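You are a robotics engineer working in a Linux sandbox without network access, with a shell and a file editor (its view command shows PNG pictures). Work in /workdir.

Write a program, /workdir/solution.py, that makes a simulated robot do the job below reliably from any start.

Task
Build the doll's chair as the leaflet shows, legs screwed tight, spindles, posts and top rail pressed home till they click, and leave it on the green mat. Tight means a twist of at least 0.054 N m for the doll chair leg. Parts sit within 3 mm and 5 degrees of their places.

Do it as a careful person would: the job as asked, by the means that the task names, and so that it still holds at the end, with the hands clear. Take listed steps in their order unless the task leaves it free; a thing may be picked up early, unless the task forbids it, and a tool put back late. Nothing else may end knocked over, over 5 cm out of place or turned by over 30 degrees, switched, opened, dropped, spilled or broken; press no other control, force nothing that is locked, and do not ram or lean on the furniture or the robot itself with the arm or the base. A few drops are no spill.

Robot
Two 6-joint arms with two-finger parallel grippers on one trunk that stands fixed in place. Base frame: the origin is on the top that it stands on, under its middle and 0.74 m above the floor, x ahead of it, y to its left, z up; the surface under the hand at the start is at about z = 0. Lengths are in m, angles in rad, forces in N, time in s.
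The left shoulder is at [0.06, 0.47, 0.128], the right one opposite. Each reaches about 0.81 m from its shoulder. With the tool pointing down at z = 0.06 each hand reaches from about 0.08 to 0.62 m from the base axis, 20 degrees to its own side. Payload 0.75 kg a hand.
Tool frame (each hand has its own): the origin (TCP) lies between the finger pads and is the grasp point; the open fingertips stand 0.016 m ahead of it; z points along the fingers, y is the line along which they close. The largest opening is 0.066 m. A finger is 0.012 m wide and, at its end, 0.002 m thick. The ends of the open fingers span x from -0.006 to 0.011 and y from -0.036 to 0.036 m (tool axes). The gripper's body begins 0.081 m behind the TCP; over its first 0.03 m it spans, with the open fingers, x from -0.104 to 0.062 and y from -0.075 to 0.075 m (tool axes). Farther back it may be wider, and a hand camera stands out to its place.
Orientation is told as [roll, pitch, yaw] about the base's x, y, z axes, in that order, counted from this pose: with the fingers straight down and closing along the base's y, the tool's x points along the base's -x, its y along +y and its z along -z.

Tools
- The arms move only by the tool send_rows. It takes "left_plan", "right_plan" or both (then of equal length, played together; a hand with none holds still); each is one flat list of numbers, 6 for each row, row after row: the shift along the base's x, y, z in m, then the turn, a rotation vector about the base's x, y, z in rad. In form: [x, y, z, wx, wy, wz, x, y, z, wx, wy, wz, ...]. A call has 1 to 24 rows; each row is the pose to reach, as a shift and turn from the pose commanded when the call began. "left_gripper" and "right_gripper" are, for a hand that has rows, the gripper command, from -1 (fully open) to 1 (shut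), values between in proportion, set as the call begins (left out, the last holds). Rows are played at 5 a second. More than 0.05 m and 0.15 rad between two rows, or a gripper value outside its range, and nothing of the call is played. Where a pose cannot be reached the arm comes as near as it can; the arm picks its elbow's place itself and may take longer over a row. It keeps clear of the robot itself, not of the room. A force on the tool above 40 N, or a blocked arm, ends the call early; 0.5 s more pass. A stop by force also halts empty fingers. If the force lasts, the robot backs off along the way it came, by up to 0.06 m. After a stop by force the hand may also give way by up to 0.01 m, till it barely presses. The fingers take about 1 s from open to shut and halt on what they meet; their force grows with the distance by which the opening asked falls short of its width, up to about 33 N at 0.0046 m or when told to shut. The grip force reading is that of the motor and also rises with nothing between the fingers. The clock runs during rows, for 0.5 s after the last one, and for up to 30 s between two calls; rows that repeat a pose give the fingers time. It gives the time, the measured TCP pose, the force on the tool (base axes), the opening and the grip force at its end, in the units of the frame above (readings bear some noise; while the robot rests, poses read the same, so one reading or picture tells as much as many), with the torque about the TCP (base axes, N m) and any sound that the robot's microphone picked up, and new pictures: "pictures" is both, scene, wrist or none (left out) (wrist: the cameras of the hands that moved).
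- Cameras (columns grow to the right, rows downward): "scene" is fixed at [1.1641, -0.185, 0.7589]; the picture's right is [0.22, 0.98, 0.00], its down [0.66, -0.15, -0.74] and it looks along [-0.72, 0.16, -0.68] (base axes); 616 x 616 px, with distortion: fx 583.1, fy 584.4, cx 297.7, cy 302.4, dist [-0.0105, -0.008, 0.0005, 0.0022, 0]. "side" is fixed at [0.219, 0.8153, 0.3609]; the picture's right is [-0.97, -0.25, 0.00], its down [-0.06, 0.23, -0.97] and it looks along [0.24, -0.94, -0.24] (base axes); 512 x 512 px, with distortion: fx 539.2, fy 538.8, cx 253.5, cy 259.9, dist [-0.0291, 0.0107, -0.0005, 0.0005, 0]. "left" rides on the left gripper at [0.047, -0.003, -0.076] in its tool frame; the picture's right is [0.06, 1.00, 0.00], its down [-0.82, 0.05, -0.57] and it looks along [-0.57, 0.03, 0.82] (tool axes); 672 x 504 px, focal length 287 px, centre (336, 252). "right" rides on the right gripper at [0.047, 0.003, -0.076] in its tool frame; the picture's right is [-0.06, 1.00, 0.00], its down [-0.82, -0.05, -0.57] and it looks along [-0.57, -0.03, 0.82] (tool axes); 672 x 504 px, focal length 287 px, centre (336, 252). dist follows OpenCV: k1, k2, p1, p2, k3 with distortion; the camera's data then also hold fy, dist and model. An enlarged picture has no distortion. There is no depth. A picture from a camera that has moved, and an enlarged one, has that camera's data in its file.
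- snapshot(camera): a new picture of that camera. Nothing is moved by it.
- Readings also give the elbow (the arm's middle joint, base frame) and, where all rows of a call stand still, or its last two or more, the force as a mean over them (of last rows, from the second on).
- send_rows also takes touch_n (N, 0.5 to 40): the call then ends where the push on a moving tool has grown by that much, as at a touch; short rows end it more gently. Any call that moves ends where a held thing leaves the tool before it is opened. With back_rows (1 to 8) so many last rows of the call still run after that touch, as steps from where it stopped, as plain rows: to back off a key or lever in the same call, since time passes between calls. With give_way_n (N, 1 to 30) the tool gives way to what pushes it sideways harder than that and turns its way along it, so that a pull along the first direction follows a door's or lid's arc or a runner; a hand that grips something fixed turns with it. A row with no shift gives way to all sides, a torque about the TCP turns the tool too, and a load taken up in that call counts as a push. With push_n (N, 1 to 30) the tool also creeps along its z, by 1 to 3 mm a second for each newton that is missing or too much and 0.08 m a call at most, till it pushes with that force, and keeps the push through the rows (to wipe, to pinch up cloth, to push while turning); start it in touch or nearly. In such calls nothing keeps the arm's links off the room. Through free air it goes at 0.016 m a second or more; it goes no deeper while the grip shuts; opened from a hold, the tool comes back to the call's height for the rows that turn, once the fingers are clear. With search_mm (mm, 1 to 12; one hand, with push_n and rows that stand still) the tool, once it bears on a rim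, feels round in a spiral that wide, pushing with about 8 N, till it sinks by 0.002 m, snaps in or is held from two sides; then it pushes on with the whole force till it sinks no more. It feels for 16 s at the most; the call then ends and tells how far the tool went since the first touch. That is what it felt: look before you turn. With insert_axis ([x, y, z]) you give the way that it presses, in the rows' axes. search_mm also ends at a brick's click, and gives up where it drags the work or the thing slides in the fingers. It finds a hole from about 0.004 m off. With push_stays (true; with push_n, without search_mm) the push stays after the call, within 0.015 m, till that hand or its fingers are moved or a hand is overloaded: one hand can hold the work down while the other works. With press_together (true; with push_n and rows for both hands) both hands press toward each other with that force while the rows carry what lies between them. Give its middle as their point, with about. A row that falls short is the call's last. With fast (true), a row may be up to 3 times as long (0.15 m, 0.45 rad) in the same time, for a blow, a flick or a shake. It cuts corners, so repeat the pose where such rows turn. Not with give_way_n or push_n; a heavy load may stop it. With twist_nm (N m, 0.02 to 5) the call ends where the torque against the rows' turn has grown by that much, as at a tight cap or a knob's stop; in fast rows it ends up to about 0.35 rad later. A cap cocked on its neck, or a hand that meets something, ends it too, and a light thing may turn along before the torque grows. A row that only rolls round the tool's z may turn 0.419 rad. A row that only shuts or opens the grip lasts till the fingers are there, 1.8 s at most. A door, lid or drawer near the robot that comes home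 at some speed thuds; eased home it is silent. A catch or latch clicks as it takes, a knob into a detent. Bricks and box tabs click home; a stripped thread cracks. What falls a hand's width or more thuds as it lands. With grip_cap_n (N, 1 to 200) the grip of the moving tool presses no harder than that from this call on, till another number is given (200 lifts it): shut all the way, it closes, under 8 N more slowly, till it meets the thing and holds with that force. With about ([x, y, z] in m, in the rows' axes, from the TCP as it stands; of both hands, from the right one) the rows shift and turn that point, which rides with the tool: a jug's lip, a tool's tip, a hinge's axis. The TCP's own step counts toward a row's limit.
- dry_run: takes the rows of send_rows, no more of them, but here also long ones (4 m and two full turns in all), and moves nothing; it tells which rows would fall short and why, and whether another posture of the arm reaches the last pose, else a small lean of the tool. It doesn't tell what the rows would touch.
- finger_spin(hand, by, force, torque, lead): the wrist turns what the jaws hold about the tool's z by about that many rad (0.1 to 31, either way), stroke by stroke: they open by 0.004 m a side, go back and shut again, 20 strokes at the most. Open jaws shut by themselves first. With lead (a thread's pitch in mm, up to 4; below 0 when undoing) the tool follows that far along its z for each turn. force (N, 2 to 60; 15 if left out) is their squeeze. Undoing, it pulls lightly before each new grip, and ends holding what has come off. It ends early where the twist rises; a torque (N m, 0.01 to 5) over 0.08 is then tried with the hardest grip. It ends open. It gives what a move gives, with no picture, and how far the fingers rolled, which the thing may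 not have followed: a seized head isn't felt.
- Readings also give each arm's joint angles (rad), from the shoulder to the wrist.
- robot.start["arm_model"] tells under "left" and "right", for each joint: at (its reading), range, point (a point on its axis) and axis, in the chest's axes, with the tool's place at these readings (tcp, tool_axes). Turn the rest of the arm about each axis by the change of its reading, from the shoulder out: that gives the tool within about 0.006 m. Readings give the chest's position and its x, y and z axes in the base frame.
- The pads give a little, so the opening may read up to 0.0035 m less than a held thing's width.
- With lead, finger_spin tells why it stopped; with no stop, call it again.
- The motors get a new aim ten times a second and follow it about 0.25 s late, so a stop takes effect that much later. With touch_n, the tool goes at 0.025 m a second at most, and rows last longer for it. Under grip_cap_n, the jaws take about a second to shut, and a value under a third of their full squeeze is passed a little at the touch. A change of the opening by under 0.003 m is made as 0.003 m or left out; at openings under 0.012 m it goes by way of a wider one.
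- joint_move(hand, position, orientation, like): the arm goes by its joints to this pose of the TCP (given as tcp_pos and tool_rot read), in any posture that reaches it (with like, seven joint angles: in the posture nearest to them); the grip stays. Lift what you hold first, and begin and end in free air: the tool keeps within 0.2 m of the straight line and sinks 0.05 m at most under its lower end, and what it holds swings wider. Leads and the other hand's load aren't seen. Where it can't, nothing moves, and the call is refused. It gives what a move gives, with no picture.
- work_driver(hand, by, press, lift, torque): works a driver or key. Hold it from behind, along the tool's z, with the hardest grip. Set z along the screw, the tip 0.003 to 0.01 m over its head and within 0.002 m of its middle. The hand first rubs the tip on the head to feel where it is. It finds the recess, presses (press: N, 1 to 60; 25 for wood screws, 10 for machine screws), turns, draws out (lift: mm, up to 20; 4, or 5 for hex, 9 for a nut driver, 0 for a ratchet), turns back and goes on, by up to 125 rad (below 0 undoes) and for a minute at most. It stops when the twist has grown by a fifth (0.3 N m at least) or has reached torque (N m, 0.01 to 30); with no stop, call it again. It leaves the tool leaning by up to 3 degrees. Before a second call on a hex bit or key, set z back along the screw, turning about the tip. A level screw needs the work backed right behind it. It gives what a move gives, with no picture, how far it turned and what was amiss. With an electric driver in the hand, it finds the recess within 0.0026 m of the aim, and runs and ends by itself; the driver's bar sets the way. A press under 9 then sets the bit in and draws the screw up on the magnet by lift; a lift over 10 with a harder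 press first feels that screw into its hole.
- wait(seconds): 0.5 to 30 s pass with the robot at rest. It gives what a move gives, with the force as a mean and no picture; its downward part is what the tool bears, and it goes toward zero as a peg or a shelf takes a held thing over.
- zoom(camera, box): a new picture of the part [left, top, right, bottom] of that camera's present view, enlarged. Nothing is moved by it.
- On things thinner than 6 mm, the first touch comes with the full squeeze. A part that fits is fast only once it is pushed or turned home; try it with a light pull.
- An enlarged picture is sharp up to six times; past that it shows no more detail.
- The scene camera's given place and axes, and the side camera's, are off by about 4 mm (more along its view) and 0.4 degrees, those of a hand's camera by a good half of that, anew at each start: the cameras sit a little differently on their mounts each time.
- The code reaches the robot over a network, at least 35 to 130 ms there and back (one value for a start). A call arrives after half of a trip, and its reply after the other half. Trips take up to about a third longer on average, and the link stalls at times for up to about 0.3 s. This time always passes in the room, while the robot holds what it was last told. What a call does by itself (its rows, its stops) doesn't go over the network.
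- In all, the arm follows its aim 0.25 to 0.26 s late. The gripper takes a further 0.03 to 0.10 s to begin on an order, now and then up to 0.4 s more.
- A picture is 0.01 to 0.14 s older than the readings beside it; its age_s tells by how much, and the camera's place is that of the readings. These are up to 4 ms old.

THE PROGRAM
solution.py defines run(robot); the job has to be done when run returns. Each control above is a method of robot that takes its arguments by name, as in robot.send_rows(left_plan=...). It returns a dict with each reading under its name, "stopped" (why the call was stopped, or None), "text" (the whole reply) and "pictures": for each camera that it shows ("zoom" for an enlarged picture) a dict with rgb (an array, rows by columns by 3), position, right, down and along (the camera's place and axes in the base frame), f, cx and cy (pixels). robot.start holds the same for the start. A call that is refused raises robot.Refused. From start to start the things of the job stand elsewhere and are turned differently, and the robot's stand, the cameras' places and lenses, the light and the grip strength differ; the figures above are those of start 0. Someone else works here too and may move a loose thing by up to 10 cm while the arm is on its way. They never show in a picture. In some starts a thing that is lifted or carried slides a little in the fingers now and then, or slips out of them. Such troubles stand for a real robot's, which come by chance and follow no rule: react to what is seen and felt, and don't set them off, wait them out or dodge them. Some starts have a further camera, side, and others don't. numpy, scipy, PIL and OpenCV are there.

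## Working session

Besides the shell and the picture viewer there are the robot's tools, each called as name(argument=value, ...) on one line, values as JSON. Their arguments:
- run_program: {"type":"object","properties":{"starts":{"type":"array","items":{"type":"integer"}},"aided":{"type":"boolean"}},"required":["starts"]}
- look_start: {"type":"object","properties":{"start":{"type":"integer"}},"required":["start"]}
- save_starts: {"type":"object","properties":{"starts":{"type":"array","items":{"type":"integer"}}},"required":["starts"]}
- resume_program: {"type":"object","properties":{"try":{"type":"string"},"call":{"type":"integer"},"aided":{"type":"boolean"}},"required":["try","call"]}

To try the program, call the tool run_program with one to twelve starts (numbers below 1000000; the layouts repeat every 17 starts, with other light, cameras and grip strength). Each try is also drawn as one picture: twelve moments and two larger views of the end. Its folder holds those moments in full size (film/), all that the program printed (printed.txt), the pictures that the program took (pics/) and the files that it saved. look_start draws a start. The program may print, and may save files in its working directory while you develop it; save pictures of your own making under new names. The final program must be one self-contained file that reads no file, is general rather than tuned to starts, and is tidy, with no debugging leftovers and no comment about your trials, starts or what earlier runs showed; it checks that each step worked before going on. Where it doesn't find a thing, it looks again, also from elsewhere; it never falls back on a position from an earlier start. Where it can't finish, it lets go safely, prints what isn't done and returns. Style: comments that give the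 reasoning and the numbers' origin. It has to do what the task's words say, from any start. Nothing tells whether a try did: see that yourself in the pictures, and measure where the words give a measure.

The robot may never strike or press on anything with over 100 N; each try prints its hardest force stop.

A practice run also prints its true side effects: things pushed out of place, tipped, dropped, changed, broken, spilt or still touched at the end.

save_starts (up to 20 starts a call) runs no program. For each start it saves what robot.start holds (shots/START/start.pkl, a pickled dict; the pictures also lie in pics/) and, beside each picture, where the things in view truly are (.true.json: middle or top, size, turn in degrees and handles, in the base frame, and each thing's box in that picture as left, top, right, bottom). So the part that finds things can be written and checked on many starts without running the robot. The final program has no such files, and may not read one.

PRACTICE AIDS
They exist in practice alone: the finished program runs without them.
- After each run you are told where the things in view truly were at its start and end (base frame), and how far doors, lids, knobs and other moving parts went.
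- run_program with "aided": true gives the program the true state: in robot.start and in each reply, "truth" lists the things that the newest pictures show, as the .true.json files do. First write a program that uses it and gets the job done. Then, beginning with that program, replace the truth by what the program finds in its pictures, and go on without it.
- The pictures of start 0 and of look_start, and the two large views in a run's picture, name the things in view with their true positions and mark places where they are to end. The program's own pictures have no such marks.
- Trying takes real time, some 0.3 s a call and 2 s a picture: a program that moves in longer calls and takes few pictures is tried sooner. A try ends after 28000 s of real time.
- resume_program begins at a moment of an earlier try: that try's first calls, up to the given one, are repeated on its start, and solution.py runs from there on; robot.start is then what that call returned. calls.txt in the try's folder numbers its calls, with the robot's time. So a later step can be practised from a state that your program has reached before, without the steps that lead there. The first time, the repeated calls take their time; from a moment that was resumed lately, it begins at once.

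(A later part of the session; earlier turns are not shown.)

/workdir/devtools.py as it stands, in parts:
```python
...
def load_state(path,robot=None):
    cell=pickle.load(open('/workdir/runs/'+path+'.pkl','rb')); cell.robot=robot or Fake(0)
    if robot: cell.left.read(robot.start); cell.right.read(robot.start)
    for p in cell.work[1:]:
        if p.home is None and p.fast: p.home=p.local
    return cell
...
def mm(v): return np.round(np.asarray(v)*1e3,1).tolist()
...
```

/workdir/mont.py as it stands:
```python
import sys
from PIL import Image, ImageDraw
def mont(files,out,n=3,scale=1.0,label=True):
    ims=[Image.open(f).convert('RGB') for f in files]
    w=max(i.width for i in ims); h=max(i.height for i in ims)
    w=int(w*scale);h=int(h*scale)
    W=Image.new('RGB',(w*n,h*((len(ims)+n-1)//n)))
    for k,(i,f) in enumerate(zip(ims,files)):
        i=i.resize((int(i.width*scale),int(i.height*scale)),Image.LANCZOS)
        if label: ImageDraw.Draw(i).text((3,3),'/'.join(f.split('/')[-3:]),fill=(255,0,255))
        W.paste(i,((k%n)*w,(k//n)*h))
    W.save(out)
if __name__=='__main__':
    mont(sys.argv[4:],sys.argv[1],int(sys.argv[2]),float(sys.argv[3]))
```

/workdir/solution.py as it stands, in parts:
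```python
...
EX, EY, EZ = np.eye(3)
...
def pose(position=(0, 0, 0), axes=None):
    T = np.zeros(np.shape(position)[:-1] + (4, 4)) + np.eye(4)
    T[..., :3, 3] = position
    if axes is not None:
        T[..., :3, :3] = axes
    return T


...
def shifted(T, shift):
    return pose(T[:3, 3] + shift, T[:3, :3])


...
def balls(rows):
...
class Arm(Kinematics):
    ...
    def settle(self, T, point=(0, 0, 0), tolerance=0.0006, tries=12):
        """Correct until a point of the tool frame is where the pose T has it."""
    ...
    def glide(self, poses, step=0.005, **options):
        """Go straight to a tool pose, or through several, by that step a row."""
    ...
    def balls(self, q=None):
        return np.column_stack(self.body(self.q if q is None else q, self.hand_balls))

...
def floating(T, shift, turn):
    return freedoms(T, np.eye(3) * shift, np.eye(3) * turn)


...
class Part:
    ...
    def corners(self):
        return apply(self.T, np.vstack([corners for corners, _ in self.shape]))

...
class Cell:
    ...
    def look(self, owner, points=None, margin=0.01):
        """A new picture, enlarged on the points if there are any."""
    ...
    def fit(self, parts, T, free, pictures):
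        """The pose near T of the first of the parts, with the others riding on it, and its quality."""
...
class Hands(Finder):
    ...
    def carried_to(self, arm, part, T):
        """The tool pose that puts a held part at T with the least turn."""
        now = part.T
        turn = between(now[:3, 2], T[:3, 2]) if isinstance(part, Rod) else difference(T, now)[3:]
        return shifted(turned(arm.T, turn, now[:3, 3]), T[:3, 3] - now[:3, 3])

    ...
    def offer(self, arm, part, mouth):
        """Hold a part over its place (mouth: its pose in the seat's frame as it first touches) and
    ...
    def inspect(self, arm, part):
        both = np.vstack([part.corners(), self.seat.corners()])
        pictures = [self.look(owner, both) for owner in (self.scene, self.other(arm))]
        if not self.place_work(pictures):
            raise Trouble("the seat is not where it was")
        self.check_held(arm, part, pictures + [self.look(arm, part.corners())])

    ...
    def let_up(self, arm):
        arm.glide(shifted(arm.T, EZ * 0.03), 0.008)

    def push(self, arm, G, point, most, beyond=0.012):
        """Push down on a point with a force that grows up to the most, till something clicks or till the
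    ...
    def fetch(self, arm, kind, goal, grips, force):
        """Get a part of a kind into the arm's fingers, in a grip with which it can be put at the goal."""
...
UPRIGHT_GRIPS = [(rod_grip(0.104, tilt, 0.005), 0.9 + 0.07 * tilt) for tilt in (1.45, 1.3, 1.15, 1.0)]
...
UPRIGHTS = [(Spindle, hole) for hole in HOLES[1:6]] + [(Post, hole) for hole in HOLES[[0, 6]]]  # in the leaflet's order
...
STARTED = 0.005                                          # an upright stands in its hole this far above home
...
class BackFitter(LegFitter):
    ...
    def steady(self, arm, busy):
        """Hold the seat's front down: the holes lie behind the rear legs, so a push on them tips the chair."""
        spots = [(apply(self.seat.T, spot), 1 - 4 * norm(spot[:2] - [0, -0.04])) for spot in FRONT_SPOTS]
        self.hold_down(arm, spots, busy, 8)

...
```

```bash
cd /workdir; cat src/e_fit.py; grep -n "def place_held" -A32 src/i_*.py; grep -n "def place_work" -A22 src/i_*.py; grep -n "    def fit" -A22 src/i_*.py; grep -n "def watch" -A40 src/i_*.py
```

```text
# ---------------------------------------------------------------- outline fitting
# A shape is a list of convex solids, each its corner points and its tone (-1 dark, 1 light).

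def outline(picture, solids, count=220):
    """Points on the outline of solids, their outward normals in the picture and their tones."""
    hulls = []
    for corners, _ in solids:
        pixels = picture.project(corners)
        order = cv2.convexHull(pixels.astype(np.float32), returnPoints=False)[:, 0]
        sides = np.roll(pixels[order], -1, axis=0) - pixels[order]
        hulls.append((corners[order], pixels[order], unit(sides[:, ::-1] * [1, -1]), np.linalg.norm(sides, axis=1)))
    spacing = max(sum(hull[3].sum() for hull in hulls) / count, 2.0)
    depths = [np.linalg.norm(corners - picture.eye, axis=1).max() for corners, _ in solids]
    found = []
    for i, (corners, _, normals, lengths) in enumerate(hulls):
        run = np.r_[0, np.cumsum(lengths)]
        at = np.arange(spacing / 2, run[-1], spacing)
        side = np.searchsorted(run, at) - 1
        share = ((at - run[side]) / lengths[side])[:, None]
        points = corners[side] * (1 - share) + np.roll(corners, -1, axis=0)[side] * share
        pixels = picture.project(points)
        seen = np.ones(len(at), bool)
        for j, (_, rim, outward, _) in enumerate(hulls):
            if j != i and (solids[j][1] == solids[i][1] or depths[j] < depths[i]):
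                seen &= (((pixels + normals[side])[:, None] - rim) * outward).sum(-1).max(1) > 0
        found.append(np.c_[points, normals[side], np.full(len(at), solids[i][1])][seen])
    found = np.vstack(found)
    return found[:, :3], found[:, 3:5], found[:, 5]


def in_sight(eye, points, blockers):
    """Which points no ball (rows of x, y, z, radius) hides from the eye."""
    centres, radii = blockers[:, :3] - eye, blockers[:, 3]
    outside = np.linalg.norm(centres, axis=1) > radii + 0.004  # a hand's camera sits inside its own ball
    centres, radii = centres[outside], radii[outside]
    along = np.clip(unit(points - eye) @ centres.T, 0, np.linalg.norm(points - eye, axis=1)[:, None])
    square = (centres * centres).sum(1) - 2 * along * (unit(points - eye) @ centres.T) + along ** 2
    return np.all(square > radii ** 2, axis=1)


def edges_across(picture, pixels, normals, tones, reach, keep=5):
    """Offsets (pixels) and strengths (0 to 1) of the clearest edges along each normal."""
    steps = np.arange(-reach - 1.0, reach + 2)
    shade = sample(picture.shade, pixels[:, None] + normals[:, None] * steps[:, None])
    slope = shade[:, 2:] - shade[:, :-2]
    size = np.linalg.norm(slope, axis=2) / np.sqrt(3)
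    before, here, after = size[:, :-2], size[:, 1:-1], size[:, 2:]
    # A dark part is mostly darker than its ground, but gloss can turn that round.
    expected = slope[:, 1:-1].sum(2) * tones[:, None] < 0
    strength = (here >= before) * (here > after) * here ** 2 / (here ** 2 + 0.1 ** 2) * np.where(expected, 1, 0.4)
    offsets = steps[2:-2] + np.clip(0.5 * (after - before) / np.maximum(2 * here - before - after, 1e-6), -1, 1)
    best = np.argsort(-strength, axis=1)[:, :keep]
    return np.take_along_axis(offsets, best, 1), np.take_along_axis(strength, best, 1)


def freedoms(T, shifts=(), spins=(), about=None):
    """Columns of shift and turn by which a pose may be off: one standard deviation each."""
    lever = T[:3, 3] - (T[:3, 3] if about is None else about)
    return np.array([np.r_[s, 0, 0, 0] for s in shifts] + [np.r_[np.cross(w, lever), w] for w in spins]).T


def sliding(T, shift, turn):
    return freedoms(T, [EX * shift, EY * shift], [EZ * turn])


def floating(T, shift, turn):
    return freedoms(T, np.eye(3) * shift, np.eye(3) * turn)


def fit_shape(shape, T, free, pictures):
    """The pose near T at which the shape's outline lies best on the edges of the pictures, for each
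    picture that shows it the share of the outline that found an edge, and the share of all votes that it
    won. Each picture may also show the shape a little fatter or thinner, so that no distance is read from
    a width."""
    count, draw = free.shape[1], np.random.default_rng(0)
    x = np.zeros(count + len(pictures))
    for stage in range(3):
        now = stepped(T, free @ x[:count])
        solids, parts = [(apply(now, corners), tone) for corners, tone in shape], []
        for index, picture in enumerate(pictures):
            found = outline(picture, solids)
            seen = picture.shows(found[0], picture.blockers)
            points, normals, tones = (column[seen] for column in found)
            if len(points) < 12:
                continue
            pixels, each = picture.project(points), np.ones(len(points))
            moves = free[:3].T[:, None] + np.cross(free[3:].T[:, None], points - now[:3, 3])
            slopes = ((picture.project(points + 0.01 * moves) - pixels) * normals).sum(-1).T * 100
            spread = np.linalg.norm(slopes, axis=1).max()
            swell = np.eye(len(pictures))[index] * np.hypot(0.5, 0.0004 / picture.pixel(points.mean(0)))  # blur, size
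            offsets, strengths = edges_across(picture, pixels, normals, tones, int(6 + (2.5, 0.4, 0)[stage] * spread))
            # The points of one long edge err together, and must not outvote a rod's short ends.
            votes = 2 / np.sqrt(((normals @ normals.T > 0.95) & (tones[:, None] == tones)).sum(1))
            parts.append((np.c_[slopes, np.outer(each, swell)], offsets - swell @ x[count:], strengths, votes,
                          each * max(1.5, (0.3, 0.08, 0)[stage] * spread), each * index))
        if not parts:
            return T, np.zeros(1), 0.0
        slopes, offsets, strengths, votes, widths, source = (np.concatenate(column) for column in zip(*parts))

        def support(trials, width):
            gaps = offsets - ((trials - x) @ slopes.T)[..., None]
            return strengths * np.exp(-0.5 * (gaps / width[:, None]) ** 2)

        def best(trials, width, keep):
            score = support(trials, width).max(-1) @ votes - 0.5 * (trials ** 2).sum(1)
            return trials[np.argsort(-score)[:keep]]

        scatter = draw.normal(size=((900, 100, 1)[stage], len(x))) * (np.arange(len(x)) < count)
        trials = best(np.vstack([x, x + (1.1, 0.15, 0)[stage] * scatter]), widths, 14)
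        for share in np.linspace(0, 1, 10):
            width = widths ** (1 - share) * 0.8 ** share
            weights = support(trials, width)
            weights *= (weights == weights.max(-1, keepdims=True)) * (votes / width ** 2)[:, None]
            normal = np.einsum("ni,tn,nj->tij", slopes, weights.sum(-1), slopes, optimize=True) + np.eye(len(x))
            trials = x + np.linalg.solve(normal, ((weights * offsets).sum(-1) @ slopes - x)[..., None])[..., 0]
        trials = best(trials, np.full(len(widths), 1.2), 1)
        hits = support(trials, np.full(len(widths), 2.0))[0].max(-1)
        x = trials[0]
    quality = np.array([hits[source == i].mean() for i in np.unique(source)])
    return stepped(T, free @ x[:count]), quality, np.average(hits, weights=votes)


def edge_maps(picture, slack):
    """For 16 directions, how clear an edge lies within slack pixels across which it gets lighter that
    way. Clutter has edges of all directions and scores nothing, like what is hidden or outside."""
    slope = np.stack(np.gradient(picture.shade.mean(2))[::-1], axis=-1)
    size = np.linalg.norm(slope, axis=-1) + 1e-6
    disc, maps = cv2.getStructuringElement(cv2.MORPH_ELLIPSE, (2 * int(slack) + 1,) * 2), []
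    for angle in np.arange(16) * np.pi / 8:
        clear = size ** 2 / (size ** 2 + 0.07 ** 2) * np.maximum(slope @ level(angle)[:2] / size, 0) ** 8
        maps.append(cv2.GaussianBlur(cv2.dilate(clear.astype(np.float32), disc), (0, 0), 0.5 * slack))
    seen = np.pad(np.ones(size.shape, np.uint8)[1:-1, 1:-1], 1)
    for ball in picture.blockers[picture.pixel(picture.blockers[:, :3]) * picture.focal[0] > 0.1]:
        middle = np.clip(picture.project(ball[:3]), -1e4, 1e4).round().astype(int).tolist()
        cv2.circle(seen, middle, int(ball[3] / picture.pixel(ball[:3]) + slack), 0, -1)
    return (maps - np.mean(maps, axis=0)) * seen


def search(picture, shape, rests, middle, reach, step, swing, count=6):
    """The likeliest poses of a shape that lies within reach of a point in one of some resting poses, swung
    by up to an angle. Its outline changes slowly with the place, so it is made once for a tile of places."""
    maps, found = edge_maps(picture, max(0.6 * step / picture.pixel(middle), 1)), []
    tiles = int(np.ceil(reach / 0.16))

    def grid(ticks):
        return np.array([(x, y, 0) for x in ticks for y in ticks])

    shifts = grid(np.arange(-reach / tiles, reach / tiles, step))
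    for rest, tile in itertools.product(rests, grid(np.arange(1 - tiles, tiles, 2) * reach / tiles)):
        width = max(np.linalg.norm((corners @ rest[:3, :3].T)[:, :2], axis=1).max() for corners, _ in shape)
        for yaw in np.arange(-swing, swing + 0.01, 1.5 * step / width):
            T = pose(np.r_[middle[:2], rest[2, 3]] + tile, rot(EZ * yaw) @ rest[:3, :3])
            points, normals, tones = outline(picture, [(apply(T, corners), tone) for corners, tone in shape], 64)
            ways = np.round(np.arctan2(*(-normals.T * tones)[::-1]) * 8 / np.pi).astype(int) % 16
            pixels = np.clip(picture.project(points + shifts[:, None]) + 0.5, 0, picture.size - 1).astype(int)
            score = maps[ways, pixels[..., 1], pixels[..., 0]].mean(1)
            found += [(score[i], shifted(T, shifts[i])) for i in np.argsort(-score)[:2]]
    best = []
    for score, T in sorted(found, key=lambda f: -f[0]):
        if len(best) < count and all(norm(difference(T, other) * [1, 1, 1, 0.05, 0.05, 0.05]) > 0.02 for other in best):
            best.append(T)
    return best
src/i_cell.py:208:    def place_held(self, arm, part, pictures, spread=1.0):
src/i_cell.py-209-        """Find how a part sits in the fingers: it can slide along the pads and swing about their normal."""
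src/i_cell.py-210-        x, y, z = arm.T[:3, :3].T * spread
src/i_cell.py-211-        T, quality = self.fit([part], part.T, freedoms(part.T, [x * 0.003, y * 0.001 / spread, z * 0.003],
src/i_cell.py-212-                                              [x * 0.015, y * 0.06, z * 0.015], arm.T[:3, 3]), pictures)
src/i_cell.py-213-        self.note("held", mm(difference(T, part.T)), quality.round(2))
src/i_cell.py-214-        if np.sum(quality > 0.3) < 2:
src/i_cell.py-215-            return False
src/i_cell.py-216-        part.T = T
src/i_cell.py-217-        return True
src/i_cell.py:177:    def place_work(self, pictures, about=None):
src/i_cell.py-178-        """Find the work's place on the table anew by its outline, and finer by its open holes. It may
src/i_cell.py-179-        have swung round a point."""
src/i_cell.py-180-        seat, best = self.seat, (0.0,)
src/i_cell.py-181-        for spread, swing in [(0.003, 0), (0.008, 0)] + [(0.008, a) for a in (0.2, -0.2, 0.4, -0.4, 0.6, 0.8)]:
src/i_cell.py-182-            T = turned(seat.T, EZ * swing, seat.T[:3, 3] if about is None else about)
src/i_cell.py-183-            T, quality = self.fit(self.work, T, sliding(T, spread, 10 * spread), pictures)
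src/i_cell.py-184-            best = best_of([best, (quality.mean(), T)])
src/i_cell.py-185-            if best[0] > 0.5:
src/i_cell.py-186-                break
src/i_cell.py-187-        self.note("work", mm(difference(best[-1], seat.T)), round(best[0], 2), swing)
src/i_cell.py-188-        if best[0] < 0.38:
src/i_cell.py-189-            return False
src/i_cell.py-190-        T = best[1]
src/i_cell.py-191-        if abs(T[2, 2]) < 0.9:
src/i_cell.py-192-            seat.T = T
src/i_cell.py-193-            return True
src/i_cell.py-194-        marks, radius = (HOLES, HOLE_RADIUS) if T[2, 2] > 0 else (INSERTS, INSERT_RADIUS)
src/i_cell.py-195-        marks, slopes, misses = apply(T, marks), [np.eye(3) * [0.2, 0.2, 0.02]], [np.zeros(3)]
src/i_cell.py-196-        for picture in pictures:
src/i_cell.py-197-            weight = 1 / np.hypot(1, picture.pixel(marks[0]) / 0.0004)
src/i_cell.py-198-            for disc in find_discs(picture, pose(marks.mean(0)), 0.1, radius):
src/i_cell.py-199-                mark = min(marks, key=lambda m: norm(m - disc))
src/i_cell.py:152:    def fit(self, parts, T, free, pictures):
src/i_cell.py-153-        """The pose near T of the first of the parts, with the others riding on it, and its quality."""
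src/i_cell.py-154-        if isinstance(parts[0], Rod):  # a turn about its axis does not show
src/i_cell.py-155-            free = free - np.outer(np.r_[0, 0, 0, T[:3, 2]], T[:3, 2] @ free[3:])
src/i_cell.py-156-        for picture in pictures:
src/i_cell.py-157-            picture.blockers = self.hiders(parts, picture)
src/i_cell.py-158-        shape = self.shape_of(parts)
src/i_cell.py-159-        found = fit_shape(shape, T, free, pictures)
src/i_cell.py-160-        others = [fit_shape(shape, found[0] @ slide, free, pictures) for slide in parts[0].slides]
src/i_cell.py-161-        return max([found] + others, key=lambda fit: fit[2] + 0.03 * (fit is found))[:2]
src/i_cell.py-162-
src/i_cell.py-163-    @property
src/i_cell.py-164-    def work(self):
src/i_cell.py-165-        """The seat and all that has been fitted to it."""
src/i_cell.py-166-        return [self.seat] + [part for part in self.parts if part.parent is self.seat]
src/i_cell.py-167-
src/i_cell.py-168-    def look_at_work(self):
src/i_cell.py-169-        """Pictures of the work from the scene camera and from the hands that have it in view."""
src/i_cell.py-170-        corners = np.vstack([part.corners() for part in self.work])
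src/i_cell.py-171-        views = [arm.lens.placed(arm.camera()) for arm in self.arms]
src/i_cell.py-172-        arms = [view.owner for view in views if view.inside(view.project(corners)).mean() > 0.5]
src/i_cell.py-173-        pictures = [self.look(owner, corners, 0.03) for owner in [self.scene] + arms]
src/i_cell.py-174-        self.keep("work", pictures, self.work)
src/i_cell.py:118:    def watch(self, arm, targets, stance, known=0.0, busy=()):
src/i_cell.py-119-        """Bring the arm's camera to where it adds most to what the scene camera tells of some parts, and
src/i_cell.py-120-        to what is known anyway. The other arm will be in a stance, and needs more room for the balls busy.
src/i_cell.py-121-        Gives what the camera adds."""
src/i_cell.py-122-        worker, points = self.other(arm), np.vstack(list(targets.values()))
src/i_cell.py-123-        hands, busy = worker.bare(stance), np.vstack([worker.balls(stance), *busy])
src/i_cell.py-124-
src/i_cell.py-125-        def cost(q):
src/i_cell.py-126-            eye = arm.camera(q)[:3, 3]
src/i_cell.py-127-            fixed = 0.7 * self.insight(self.scene.camera()[:3, 3], targets, np.vstack([hands, arm.bare(q)]))
src/i_cell.py-128-            total = 0.02 * np.eye(2) + known + fixed + self.insight(eye, targets, hands)
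src/i_cell.py-129-            doubt = np.trace(np.linalg.inv(total), axis1=1, axis2=2)
src/i_cell.py-130-            return np.sqrt(doubt).mean() + norm(points.mean(0) - eye) + 0.04 * norm(q - arm.q)
src/i_cell.py-131-
src/i_cell.py-132-        choice = self.viewpoints(arm, points, (0.2, 0.38), (0.2, 0.9), 60, self.obstacles(arm) + [balls(busy)])
src/i_cell.py-133-        if not choice:
src/i_cell.py-134-            raise Trouble(f"the {arm.name} camera finds no view")
src/i_cell.py-135-        self.travel(arm, min(choice, key=cost))
src/i_cell.py-136-        return self.insight(arm.camera()[:3, 3], targets, hands)
src/i_cell.py-137-
src/i_cell.py-138-    def shape_of(self, parts):
src/i_cell.py-139-        """The solids of some parts in the first one's frame. The tip of a fitted rod is left out, and so is
src/i_cell.py-140-        a tray: its pale rim hardly shows on the table, but its rods do."""
src/i_cell.py-141-        return [(apply(inv(parts[0].T) @ part.T, corners), tone) for part in parts if not isinstance(part, Tray)
src/i_cell.py-142-                for corners, tone in part.shape[:2 if isinstance(part, Rod) and part.parent is self.seat else None]]
src/i_cell.py-143-
src/i_cell.py-144-    def hiders(self, parts, picture):
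src/i_cell.py-145-        """The blockers of some parts in a picture. A rod behind a rod would lend it its edges; drawn toward
src/i_cell.py-146-        the eye, it hides that stretch instead."""
src/i_cell.py-147-        eye = np.r_[picture.eye, 0]
src/i_cell.py-148-        alike = [eye + 0.3 * (part.balls() + [0, 0, 0, 0.001] - eye) for part in self.parts
src/i_cell.py-149-                 if isinstance(parts[0], Rod) and isinstance(part, Rod) and part not in parts and not part.lost]
src/i_cell.py-150-        return np.vstack([self.blockers(parts)] + alike)
src/i_cell.py-151-
src/i_cell.py-152-    def fit(self, parts, T, free, pictures):
src/i_cell.py-153-        """The pose near T of the first of the parts, with the others riding on it, and its quality."""
src/i_cell.py-154-        if isinstance(parts[0], Rod):  # a turn about its axis does not show
src/i_cell.py-155-            free = free - np.outer(np.r_[0, 0, 0, T[:3, 2]], T[:3, 2] @ free[3:])
src/i_cell.py-156-        for picture in pictures:
src/i_cell.py-157-            picture.blockers = self.hiders(parts, picture)
src/i_cell.py-158-        shape = self.shape_of(parts)
```

```bash
cd /workdir; cat e1.py; cat devtools.py | head -120; cat build.py; ls runs/046_start95 | grep pkl | tr '\n' ' '; grep "==" runs/046_start95/notes.txt | tail -8; grep -n "doubt\|shank" src/f_parts.py
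```

```text
import sys; sys.path.insert(0,'/workdir')
from devtools import *
@guarded
def run(robot):
    Job(robot).build()
import pickle, time, numpy as np
import lib
from lib import *
np.set_printoptions(legacy='1.25',suppress=True,linewidth=200)
class Rec:
    """robot wrapper that logs every call"""
    def __init__(s,robot,log=False):
        s.r=robot; s.start=robot.start; s.Refused=robot.Refused; s.log=log
        s.f=open('log.pkl','wb'); pickle.dump(('start',{},robot.start,0),s.f); s.n=0; s.truth=robot.start.get('truth'); s.t=robot.start['t']
    def __getattr__(s,name):
        def f(**k):
            t=time.time(); s.n+=1
            r=getattr(s.r,name)(**k)
            if r.get('truth'): s.truth=r['truth']
            s.t=r.get('t',s.t)
            x=[l for l in r['text'].split('\n') if l and not l.startswith(('left','right','chest','t:','stops so far','pic','zoom','truth'))]
            if name in('zoom','snapshot'): x=[l for l in x if 'heard' in l]
            if x: print('   >>',s.n,name,x,file=LOG,flush=True)
            pickle.dump((name,k,{a:b for a,b in r.items() if a!='pictures' or s.log},time.time()-t),s.f); s.f.flush()
            return r
        return f
class _Log:
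    f=None
    def write(s,t):
        s.f=s.f or open('notes.txt','w'); s.f.write(t)
    def flush(s): s.f.flush()
LOG=_Log()
def readlog(d):
    import glob
    f=open(glob.glob(f'/workdir/runs/{d}/log.pkl')[0],'rb'); L=[]
    while True:
        try: L.append(pickle.load(f))
        except EOFError: return L
def truth_pose(t):
    R=rot(EZ*np.radians(t['yaw']))
    if t.get('tilt',0)>90: R=R@rot(EX*np.pi)
    return pose(t.get('centre',t.get('top')),R)
def truth_parts(cell,truth,n=None):
    cell.truth0=truth
    cell.seat=Seat(truth_pose(named(truth,'seat')[0])); cell.mat.T=shifted(truth_pose(named(truth,'mat')[0]),-EZ*MAT_TOP)
    lf=named(truth,'leaflet'); c,yaw=(lf[0]['centre'],lf[0]['yaw']) if lf else LEAF[n]
    cell.leaflet.T=pose([c[0],c[1],0],rot(EZ*np.radians(yaw))); cell.parts=[cell.leaflet,cell.mat,cell.seat]
    for k,K in (('chair leg',Leg),('thin',Spindle),('post',Post)):
        cell.parts+=[K(pose(np.array(t['centre'])-EZ*K.length/2)) for t in named(truth,k)]
    cell.parts+=[Rail(truth_pose(t)@pose([0,0.0115,0])) for t in named(truth,'rail')]
    legs=named(truth,'chair leg'); g=pose(np.mean([l['centre'] for l in legs],0)*[1,1,0],truth_pose(dict(legs[0],tilt=0))[:3,:3])
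    cell.tray=LegTray(g@pose([0,.05,0]))
    po=named(truth,'post'); t2=UprightTray(pose(np.mean([l['centre'] for l in po],0)*[1,1,0],truth_pose(po[0])[:3,:3])@pose([0,-.02,0]))
    for p in cell.parts:
        if p.name in('leg','rail'): p.attach(cell.tray)
        if p.name in('spindle','post'): p.attach(t2)
    cell.parts+=[cell.tray,t2]
def guarded(f):
    def run(robot):
        import traceback
        try: f(Rec(robot))
        except Exception as e: print('FAIL',repr(e)[:200],[f'{t.name}:{t.lineno}' for t in traceback.extract_tb(e.__traceback__)[1:]])
    return run
def save_state(cell,name):
    r=cell.robot; cell.robot=None
    for o in (*cell.arms,cell.scene): o.lens.rgb=None
    pickle.dump(cell,open(name+'.pkl','wb')); cell.robot=r
def load_state(path,robot=None):
    cell=pickle.load(open('/workdir/runs/'+path+'.pkl','rb')); cell.robot=robot or Fake(0)
    if robot: cell.left.read(robot.start); cell.right.read(robot.start)
    for p in cell.work[1:]:
        if p.home is None and p.fast: p.home=p.local
    return cell
def _checkpoint(s,what): save_state(s,f's{s.robot.n:04d}')
def _mishap(s,e):
    import traceback
    s.note('!! TROUBLE',e,[f'{t.name}:{t.lineno}' for t in traceback.extract_tb(e.__traceback__)[1:]]); save_state(s,f'x{s.robot.n:04d}')
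    s.keep('trouble',[s.look(o) for o in (s.scene,*s.arms)],[p for p in s.parts if p.name not in('tray','mat','leaflet')])
Cell.checkpoint=_checkpoint; Cell.mishap=_mishap
def mm(v): return np.round(np.asarray(v)*1e3,1).tolist()
def named(T,n): return [t for t in T if n in t['name']]
def stash(p,name):
    p=copy.copy(p); p.rgb=p.rgb.astype(np.uint8); p.owner=None; p.__dict__.pop('shade',0); pickle.dump(p,open(name+'.pic','wb'))
def unstash(path):
    p=pickle.load(open('/workdir/runs/'+path+'.pic','rb')); p.rgb=p.rgb.astype(np.float32); p.blockers=getattr(p,'blockers',np.zeros((0,4))); return p
def overlay(p,shape,T,col=(255,0,255),im=None):
    im=p.rgb[...,::-1].astype(np.uint8).copy() if im is None else im
    pts,_,_=outline(p,[(apply(T,c),t) for c,t in shape])
    for u in p.project(pts): cv2.circle(im,(int(round(u[0]*16)),int(round(u[1]*16))),16,col,-1,cv2.LINE_AA,4)
    return im
def row(ims):
    h=max(i.shape[0] for i in ims); return np.hstack([np.pad(i,((0,h-i.shape[0]),(0,0),(0,0))) for i in ims])
def _note(s,*a): print(f'[{s.robot.n} {s.robot.t:.0f}s]',*a,file=LOG,flush=True)
def _keep(s,tag,pictures,parts=(),T=None):
    ims=[]
    for p in pictures:
        im=p.rgb[...,::-1].astype(np.uint8).copy(); q=copy.copy(p); q.blockers=np.zeros((0,4))
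        for k,part in enumerate(parts): overlay(q,part.shape,T if T is not None and k==0 else part.T,(255,0,255) if k==0 else (0,255,0),im)
        ims.append(im)
    cv2.imwrite(f'k{s.robot.n:04d}_{tag}.jpg',row(ims),[cv2.IMWRITE_JPEG_QUALITY,88])
def _true(s,part):
    """truth entry nearest to the part (needs an aided run)"""
    if not s.robot.truth: return None
    s.look(s.scene)
    key={'leg':'chair leg','spindle':'thin'}.get(part.name,part.name); c=part.corners() if part.shape else part.T[None,:3,3]; c=(c.min(0)+c.max(0))/2
    t=min(named(s.robot.truth,key),key=lambda t:norm(t['centre']-c),default=None)
    return t and (t['centre'],t['yaw'],t.get('tilt'),t['foot_top_z'])
Cell.note=_note; Cell.keep=_keep; Cell.true=_true; lib.mm=mm
LEAF={1:([0.175,-0.246],136),6:([0.194,-0.293],147)}
class Fake:
    def __init__(s,n):
        import glob,json
        s.start=pickle.load(open(f'/workdir/shots/{n}/start.pkl','rb')); s.n=s.t=0; T=[]
        for f in sorted(glob.glob(f'/workdir/shots/{n}/pics/*.true.json')):
            for t in json.load(open(f))['things']:
                if not any(t['name']==u['name'] and t.get('centre')==u.get('centre') for u in T): T.append(t)
        s.truth=T
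def fake_cell(n):
    r=Fake(n); c=Job(r); truth_parts(c,r.truth,n); c.left.q=c.right.q=PARKED; return c
SHOTS=(0,1,2,3,5,6,8,10,12,13,14,15,16)
def fake_stool(n,yaw=None):
    c=fake_cell(n)
    for leg,i in zip(c.loose(Leg,c.right),INSERTS): leg.parent,leg.local,leg.fast=c.seat,leg_place(i,leg.shank),True; leg.home=leg.local
    if yaw is not None: c.seat.T=upturned_seat(*c.mat.T[:2,3],yaw)
    return c
import sys,glob
files=sorted(glob.glob('/workdir/src/[a-y]_*.py'))
extra=sys.argv[1:]
txt=''.join(open(f).read() for f in files+extra)
open('/workdir/solution.py','w').write(txt)
open('/workdir/lib.py','w').write(''.join(open(f).read() for f in files))
log.pkl s0082.pkl s0125.pkl s0215.pkl s0265.pkl s0362.pkl s0424.pkl s0517.pkl s0568.pkl s0671.pkl s0710.pkl s0765.pkl s0825.pkl s0900.pkl s0958.pkl s1018.pkl s1086.pkl s1150.pkl s1240.pkl s1244.pkl [765 1192s] == fitting a spindle
[825 1279s] == fitting a spindle
[900 1384s] == fitting a spindle
[958 1472s] == fitting a spindle
[1018 1554s] == fitting a post
[1086 1652s] == fitting a post
[1150 1751s] == fitting the top rail
[1240 1931s] == taking the last look
90:    doubt = 0.002  # how far beside its hole it may seem to be when it is in, along x and y
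100:    length = shank = girth = width = 0.0  # whole length, of the tip, greatest radius, width in the grip
122:    name, length, shank, girth, width, doubt = "leg", 0.132, 0.007, 0.0105, 0.0165, 0.005
131:    name, length, shank, girth, width = "spindle", 0.124, 0.009, 0.0054, 0.008
137:    name, length, shank, girth, width = "post", 0.124, 0.009, 0.0074, 0.0115
173:    name, width, height, girth, doubt = "rail", 0.017, 0.03, 0.0082, (0.012, 0.005)
```

```bash
cd /workdir; python3 build.py; cat > e6.py <<'E'
import sys; sys.path.insert(0,'/workdir')
from devtools import *
STATE='046_start95/s1086'
@guarded
def run(robot):
    c=load_state(STATE,robot); kind,hole=UPRIGHTS[6]
    arm,mouth,started=c.left,pose(hole),pose(hole+EZ*(STARTED-kind.shank))
    rod=c.fetch(arm,kind,c.seat.T@started,UPRIGHT_GRIPS,200)
    for d in [(.0038,0),(0,.0038),(-.0038,0),(0,-.0038),(0.003,0),(0,0)]:
        d=np.r_[d,0]
        c.offer(arm,rod,mouth)
        T=shifted(c.seat.T@mouth,d); G,tip=c.carried_to(arm,rod,T),rod.local[:3,3]
        arm.glide(shifted(G,EZ*.008)); arm.settle(shifted(G,EZ*.008),tip,.001,3); arm.settle(shifted(G,EZ*.003),tip)
        arm.glide(shifted(G,-EZ*.003),.002,free=False)
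        c.inspect(arm,rod)
        print('offset',mm(d),'seen',mm(rod.T[:3,3]-(c.seat.T@mouth)[:3,3]),c.true(rod))
        c.steady(c.right,arm.balls())
        G=c.carried_to(arm,rod,c.seat.T@started); local=rod.local
        rod.parent,rod.local=c.seat,started
        for force in (12,18,21):
            k=c.clicks; c.push(arm,G,G[:3,3],force)
            pictures=[c.look(o,rod.corners(),.02) for o in (c.scene,*c.arms)]
            T,q=c.fit([rod],rod.T,floating(rod.T,.003,.03),pictures); c.keep('started',pictures,[rod],T)
            tr=c.true(rod)
            print('  ',force,'kin',mm((arm.T@local)[:3,3]-rod.T[:3,3]),'vis',mm(T[:3,3]-rod.T[:3,3]),q.round(2),tr[2:],c.clicks-k)
            if c.clicks>k: return
        if tr[3][0]<.1505: return
        rod.parent,rod.local=arm,local
        arm.glide(shifted(arm.T,EZ*.025)); c.let_up(c.right)
E
cp e6.py solution.py
```

```text
(no output)
```

resume_program(try="046_start95", call=1086, aided=true)

```text
start 95: the program ran to its end; ended at 1886 s after 190 calls; force stops 0; side effects: doll seat is still touched; doll post0 is still touched; picture: runs/049_start95/film.png
truly, at the start (base frame, m): green mat top [0.485, -0.085, 0.005], turned -157.0 degrees; doll chair seat middle [0.485, -0.085, 0.016], turned -157.0 degrees; doll chair leg middle [0.776, -0.278, 0.074], turned 145.0 degrees; doll chair leg middle [0.702, -0.227, 0.074], turned 145.0 degrees; doll chair leg middle [0.734, -0.34, 0.074], turned 145.0 degrees; doll chair leg middle [0.66, -0.288, 0.074], turned 145.0 degrees; corner post middle [0.293, 0.046, 0.069], turned 135.0 degrees; thin spindle middle [0.368, 0.099, 0.069], turned 135.0 degrees; thin spindle middle [0.332, 0.134, 0.069], turned 135.0 degrees; thin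 spindle middle [0.251, 0.088, 0.069], turned 135.0 degrees; thin spindle middle [0.297, 0.17, 0.069], turned 135.0 degrees; thin spindle middle [0.262, 0.205, 0.069], turned 135.0 degrees; corner post middle [0.209, 0.131, 0.069], turned 135.0 degrees; top rail middle [0.632, -0.381, 0.021], turned 122.0 degrees; leaflet middle [0.225, -0.294, 0.133], turned 137.0 degrees; spindle tray middle [0.265, 0.102, 0.008], turned 135.0 degrees
truly, at the end (base frame, m): green mat top [0.482, -0.085, 0.005], turned -157.0 degrees; doll chair seat middle [0.473, -0.066, 0.141], turned 46.0 degrees; doll chair leg middle [0.467, -0.141, 0.071], turned 35.0 degrees; doll chair leg middle [0.408, -0.075, 0.071], turned -30.0 degrees; doll chair leg middle [0.481, -0.001, 0.071], turned 139.0 degrees; doll chair leg middle [0.548, -0.058, 0.071], turned 47.0 degrees; corner post middle [0.492, 0.005, 0.208], turned 165.0 degrees; thin spindle middle [0.469, -0.003, 0.205], turned 155.0 degrees; thin spindle middle [0.433, -0.028, 0.205], turned 155.0 degrees; thin spindle middle [0.45, -0.014, 0.205], turned 147.0 degrees; thin spindle middle [0.42, -0.044, 0.205], turned 145.0 degrees; thin spindle middle [0.41, -0.063, 0.205], turned 155.0 degrees; corner post middle [0.402, -0.086, 0.205], turned -94.0 degrees; top rail middle [0.599, -0.389, 0.021], turned 122.0 degrees; green mat middle [0.482, -0.085, 0.002], turned -157.0 degrees; leg tray middle [0.658, -0.33, 0.008], turned 145.0 degrees
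offset [3.8, 0.0, 0.0] seen [4.4, -0.7, -0.9] ([0.498, 0.005, 0.215], 175.0, 1, [0.153, 0.277])
   12 kin [0.2, -0.0, 1.2] vis [1.2, -3.0, 1.2] [0.68 0.75 0.42] (2, [0.152, 0.276]) 0
   18 kin [0.8, -0.2, 0.6] vis [1.5, -3.0, 2.6] [0.64 0.74 0.4 ] (3, [0.152, 0.277]) 0
   21 kin [0.2, 0.4, -0.4] vis [1.2, -3.3, 0.8] [0.67 0.72 0.44] (3, [0.152, 0.276]) 0
offset [0.0, 3.8, 0.0] seen [-0.3, 4.1, -1.5] ([0.494, 0.009, 0.215], 168.0, 1, [0.153, 0.277])
   12 kin [0.2, -2.0, 2.3] vis [1.9, 3.4, 2.1] [0.58 0.7  0.39] (3, [0.153, 0.278]) 0
   18 kin [0.2, -1.3, 0.9] vis [-0.0, 3.6, 0.9] [0.68 0.42 0.57] (3, [0.152, 0.276]) 0
   21 kin [-0.1, -0.6, 0.6] vis [-0.0, 3.4, 0.7] [0.68 0.43 0.5 ] (3, [0.152, 0.276]) 0
offset [-3.8, 0.0, 0.0] seen [-2.8, 0.2, -2.5] ([0.49, 0.005, 0.214], 166.0, 2, [0.152, 0.276])
   12 kin [-0.2, 0.3, -2.4] vis [-0.7, -0.1, -2.9] [0.64 0.72 0.53] (0, [0.148, 0.272]) 0
   18 kin [-0.7, 0.2, -3.2] vis [-0.9, 0.5, -1.9] [0.63 0.72 0.45] (0, [0.147, 0.271]) 0
   21 kin [-0.2, 0.8, -5.1] vis [-1.0, 0.5, -3.7] [0.62 0.68 0.46] (0, [0.146, 0.27]) 0
```

```bash
cd /workdir; cp old/solution_047.py solution.py; ls runs/049_start95 | tr '\n' ' '; grep -v "push" runs/049_start95/notes.txt | cut -c1-120 | head -50; sed -n 95,150p src/f_parts.py
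```

```text
calls.txt film film.png k0006_pick.jpg k0019_inspect.jpg k0026_inspect.jpg k0043_started.jpg k0055_started.jpg k0068_started.jpg k0078_inspect.jpg k0086_inspect.jpg k0103_started.jpg k0115_started.jpg k0128_started.jpg k0138_inspect.jpg k0149_inspect.jpg k0164_started.jpg k0176_started.jpg k0189_started.jpg log.pkl notes.txt pics printed.txt solution.py [1 1652s] match tray scene [0.3, -1.1, 0.0, 0.0, 0.0, 1.0] [0.86]
[1 1652s] match post scene [-0.4, 1.1, 0.0, 0.0, 0.0, 0.0] [0.86]
[1 1652s] fetch post left 0.66
[6 1668s] pick post [-0.5, 0.1, -0.7, 0.5, 1.9, 0.0] [0.64 0.8 ]
[10 1675s] seize 0.0 [-0.4, 0.5, -0.6, -2.7, 6.9, 5.4] [-0.6  0.2 -3. ]
[12 1678s] seized [-0.7, 1.0, -1.1, 3.9, 6.1, 1.8] 0.0115
[18 1694s] work [-0.2, -0.3, 0.0, 0.0, 0.0, 3.0] 0.53 0
[18 1694s] discs 1 [0.1, 0.1, -0.8]
[19 1694s] held [-0.1, 0.5, -0.8, 5.5, -10.8, 0.1] [0.73 0.6  0.75]
[25 1701s] work [-0.0, -0.0, 0.0, 0.0, 0.0, 1.5] 0.54 0
[25 1701s] discs 0 [0.0, 0.0, 0.0]
[26 1701s] held [-0.2, -0.2, -0.6, -1.8, 2.1, -0.0] [0.63 0.71 0.74]
[27 1701s] hold 0.94 [499.3, -92.5, 152.0]
[34 1720s] held down [-0.7, 0.8, -0.6]
[77 1763s] work [-0.1, -0.2, 0.0, 0.0, 0.0, -0.9] 0.64 0
[77 1763s] discs 2 [0.1, 0.3, -0.2]
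[78 1763s] held [-2.0, -3.2, 1.6, -43.7, 23.1, -0.5] [0.77 0.6  0.41]
[85 1772s] work [-0.0, -0.3, 0.0, 0.0, 0.0, -3.4] 0.68 0
[85 1772s] discs 0 [0.0, 0.0, 0.0]
[86 1772s] held [-0.3, -0.3, 0.1, -3.6, 0.8, -0.0] [0.71 0.6  0.46]
[87 1772s] hold 0.94 [499.1, -92.7, 152.0]
[94 1790s] held down [-0.7, -0.6, -0.5]
[137 1833s] work [-0.5, -0.1, 0.0, 0.0, 0.0, 6.3] 0.62 0
[137 1833s] discs 2 [0.3, 0.2, -1.5]
[138 1833s] held [0.3, 3.9, 0.9, 39.9, -0.0, -0.1] [0.76 0.56 0.45]
[148 1845s] work [-0.1, -0.3, 0.0, 0.0, 0.0, 1.4] 0.65 0
[148 1845s] discs 0 [0.0, 0.0, 0.0]
[149 1845s] held [0.1, -0.9, -0.0, -11.1, -2.8, -0.0] [0.7  0.62 0.4 ]
[150 1845s] hold 0.94 [499.0, -92.8, 152.0]
[155 1862s] held down [-1.1, -0.2, -0.5]
        return ([BROWN, GREEN], 80) if self.lost else None


class Rod(Piece):
    """Frame: origin at the tip that goes into the seat, z along it."""
    length = shank = girth = width = 0.0  # whole length, of the tip, greatest radius, width in the grip
    spins = ROUND

    @property
    def ends(self):
        return apply(self.T, [[0, 0, 0], [0, 0, self.length]])

    @property
    def rest(self):
        return pose([-self.length / 2, 0, self.girth], rot(EY * np.pi / 2))

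    @property
    def reversal(self):
        """The turn after which it looks much the same."""
        return pose(EZ * self.length, FLIPPED)

    def obstacle(self):
        a, b = apply(self.T, [[0, 0, self.girth], [0, 0, self.length - self.girth / 2]])
        return capsule(a, b, self.girth)


class Leg(Rod):
    name, length, shank, girth, width, doubt = "leg", 0.132, 0.007, 0.0105, 0.0165, 0.005
    shape = [lathed([(7, 9.7), (29, 10.5), (131.5, 8.3)], -1)]
    beads = beads((0, 0, 0.01), (0, 0, 0.124), 0.0105, 9)


TOP_TENON = lathed([(117, 3), (121, 3), (124, 1.4)], 1)


class Spindle(Rod):
    name, length, shank, girth, width = "spindle", 0.124, 0.009, 0.0054, 0.008
    shape = [lathed([(9, 4.8), (49, 5.4), (117, 4.0)], -1), TOP_TENON, lathed([(0, 2.3), (1.5, 3.5), (9, 3.5)], 1)]
    beads = beads((0, 0, 0.005), (0, 0, 0.119), 0.0055, 15)


class Post(Rod):
    name, length, shank, girth, width = "post", 0.124, 0.009, 0.0074, 0.0115
    shape = [lathed([(9, 6.6), (49, 7.4), (117, 6.0)], -1), TOP_TENON, lathed([(0, 3.3), (1.5, 4.5), (9, 4.5)], 1)]
    beads = beads((0, 0, 0.007), (0, 0, 0.117), 0.0075, 12)


def seat_rim(z, inset=0.0):
    """The seat's outline: corners rounded by 42 mm at the back and 20 mm at the front."""
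    half, points = SEAT_SIZE[:2] / 2, []
    for k, (signs, radius) in enumerate((((1, 1), 0.042), ((-1, 1), 0.042), ((-1, -1), 0.02), ((1, -1), 0.02))):
        middle = np.r_[(half - radius) * signs, z]
        points += [middle + (radius - inset) * level(a) for a in (k + np.linspace(0, 1, 9)) * np.pi / 2]
    return np.array(points)
```

```bash
cd /workdir; rm -f view/a.png; R=runs/049_start95; python3 mont.py view/a.png 1 0.85 $R/k0043_started.jpg $R/k0115_started.jpg $R/k0164_started.jpg
```

```text
(no output)
```

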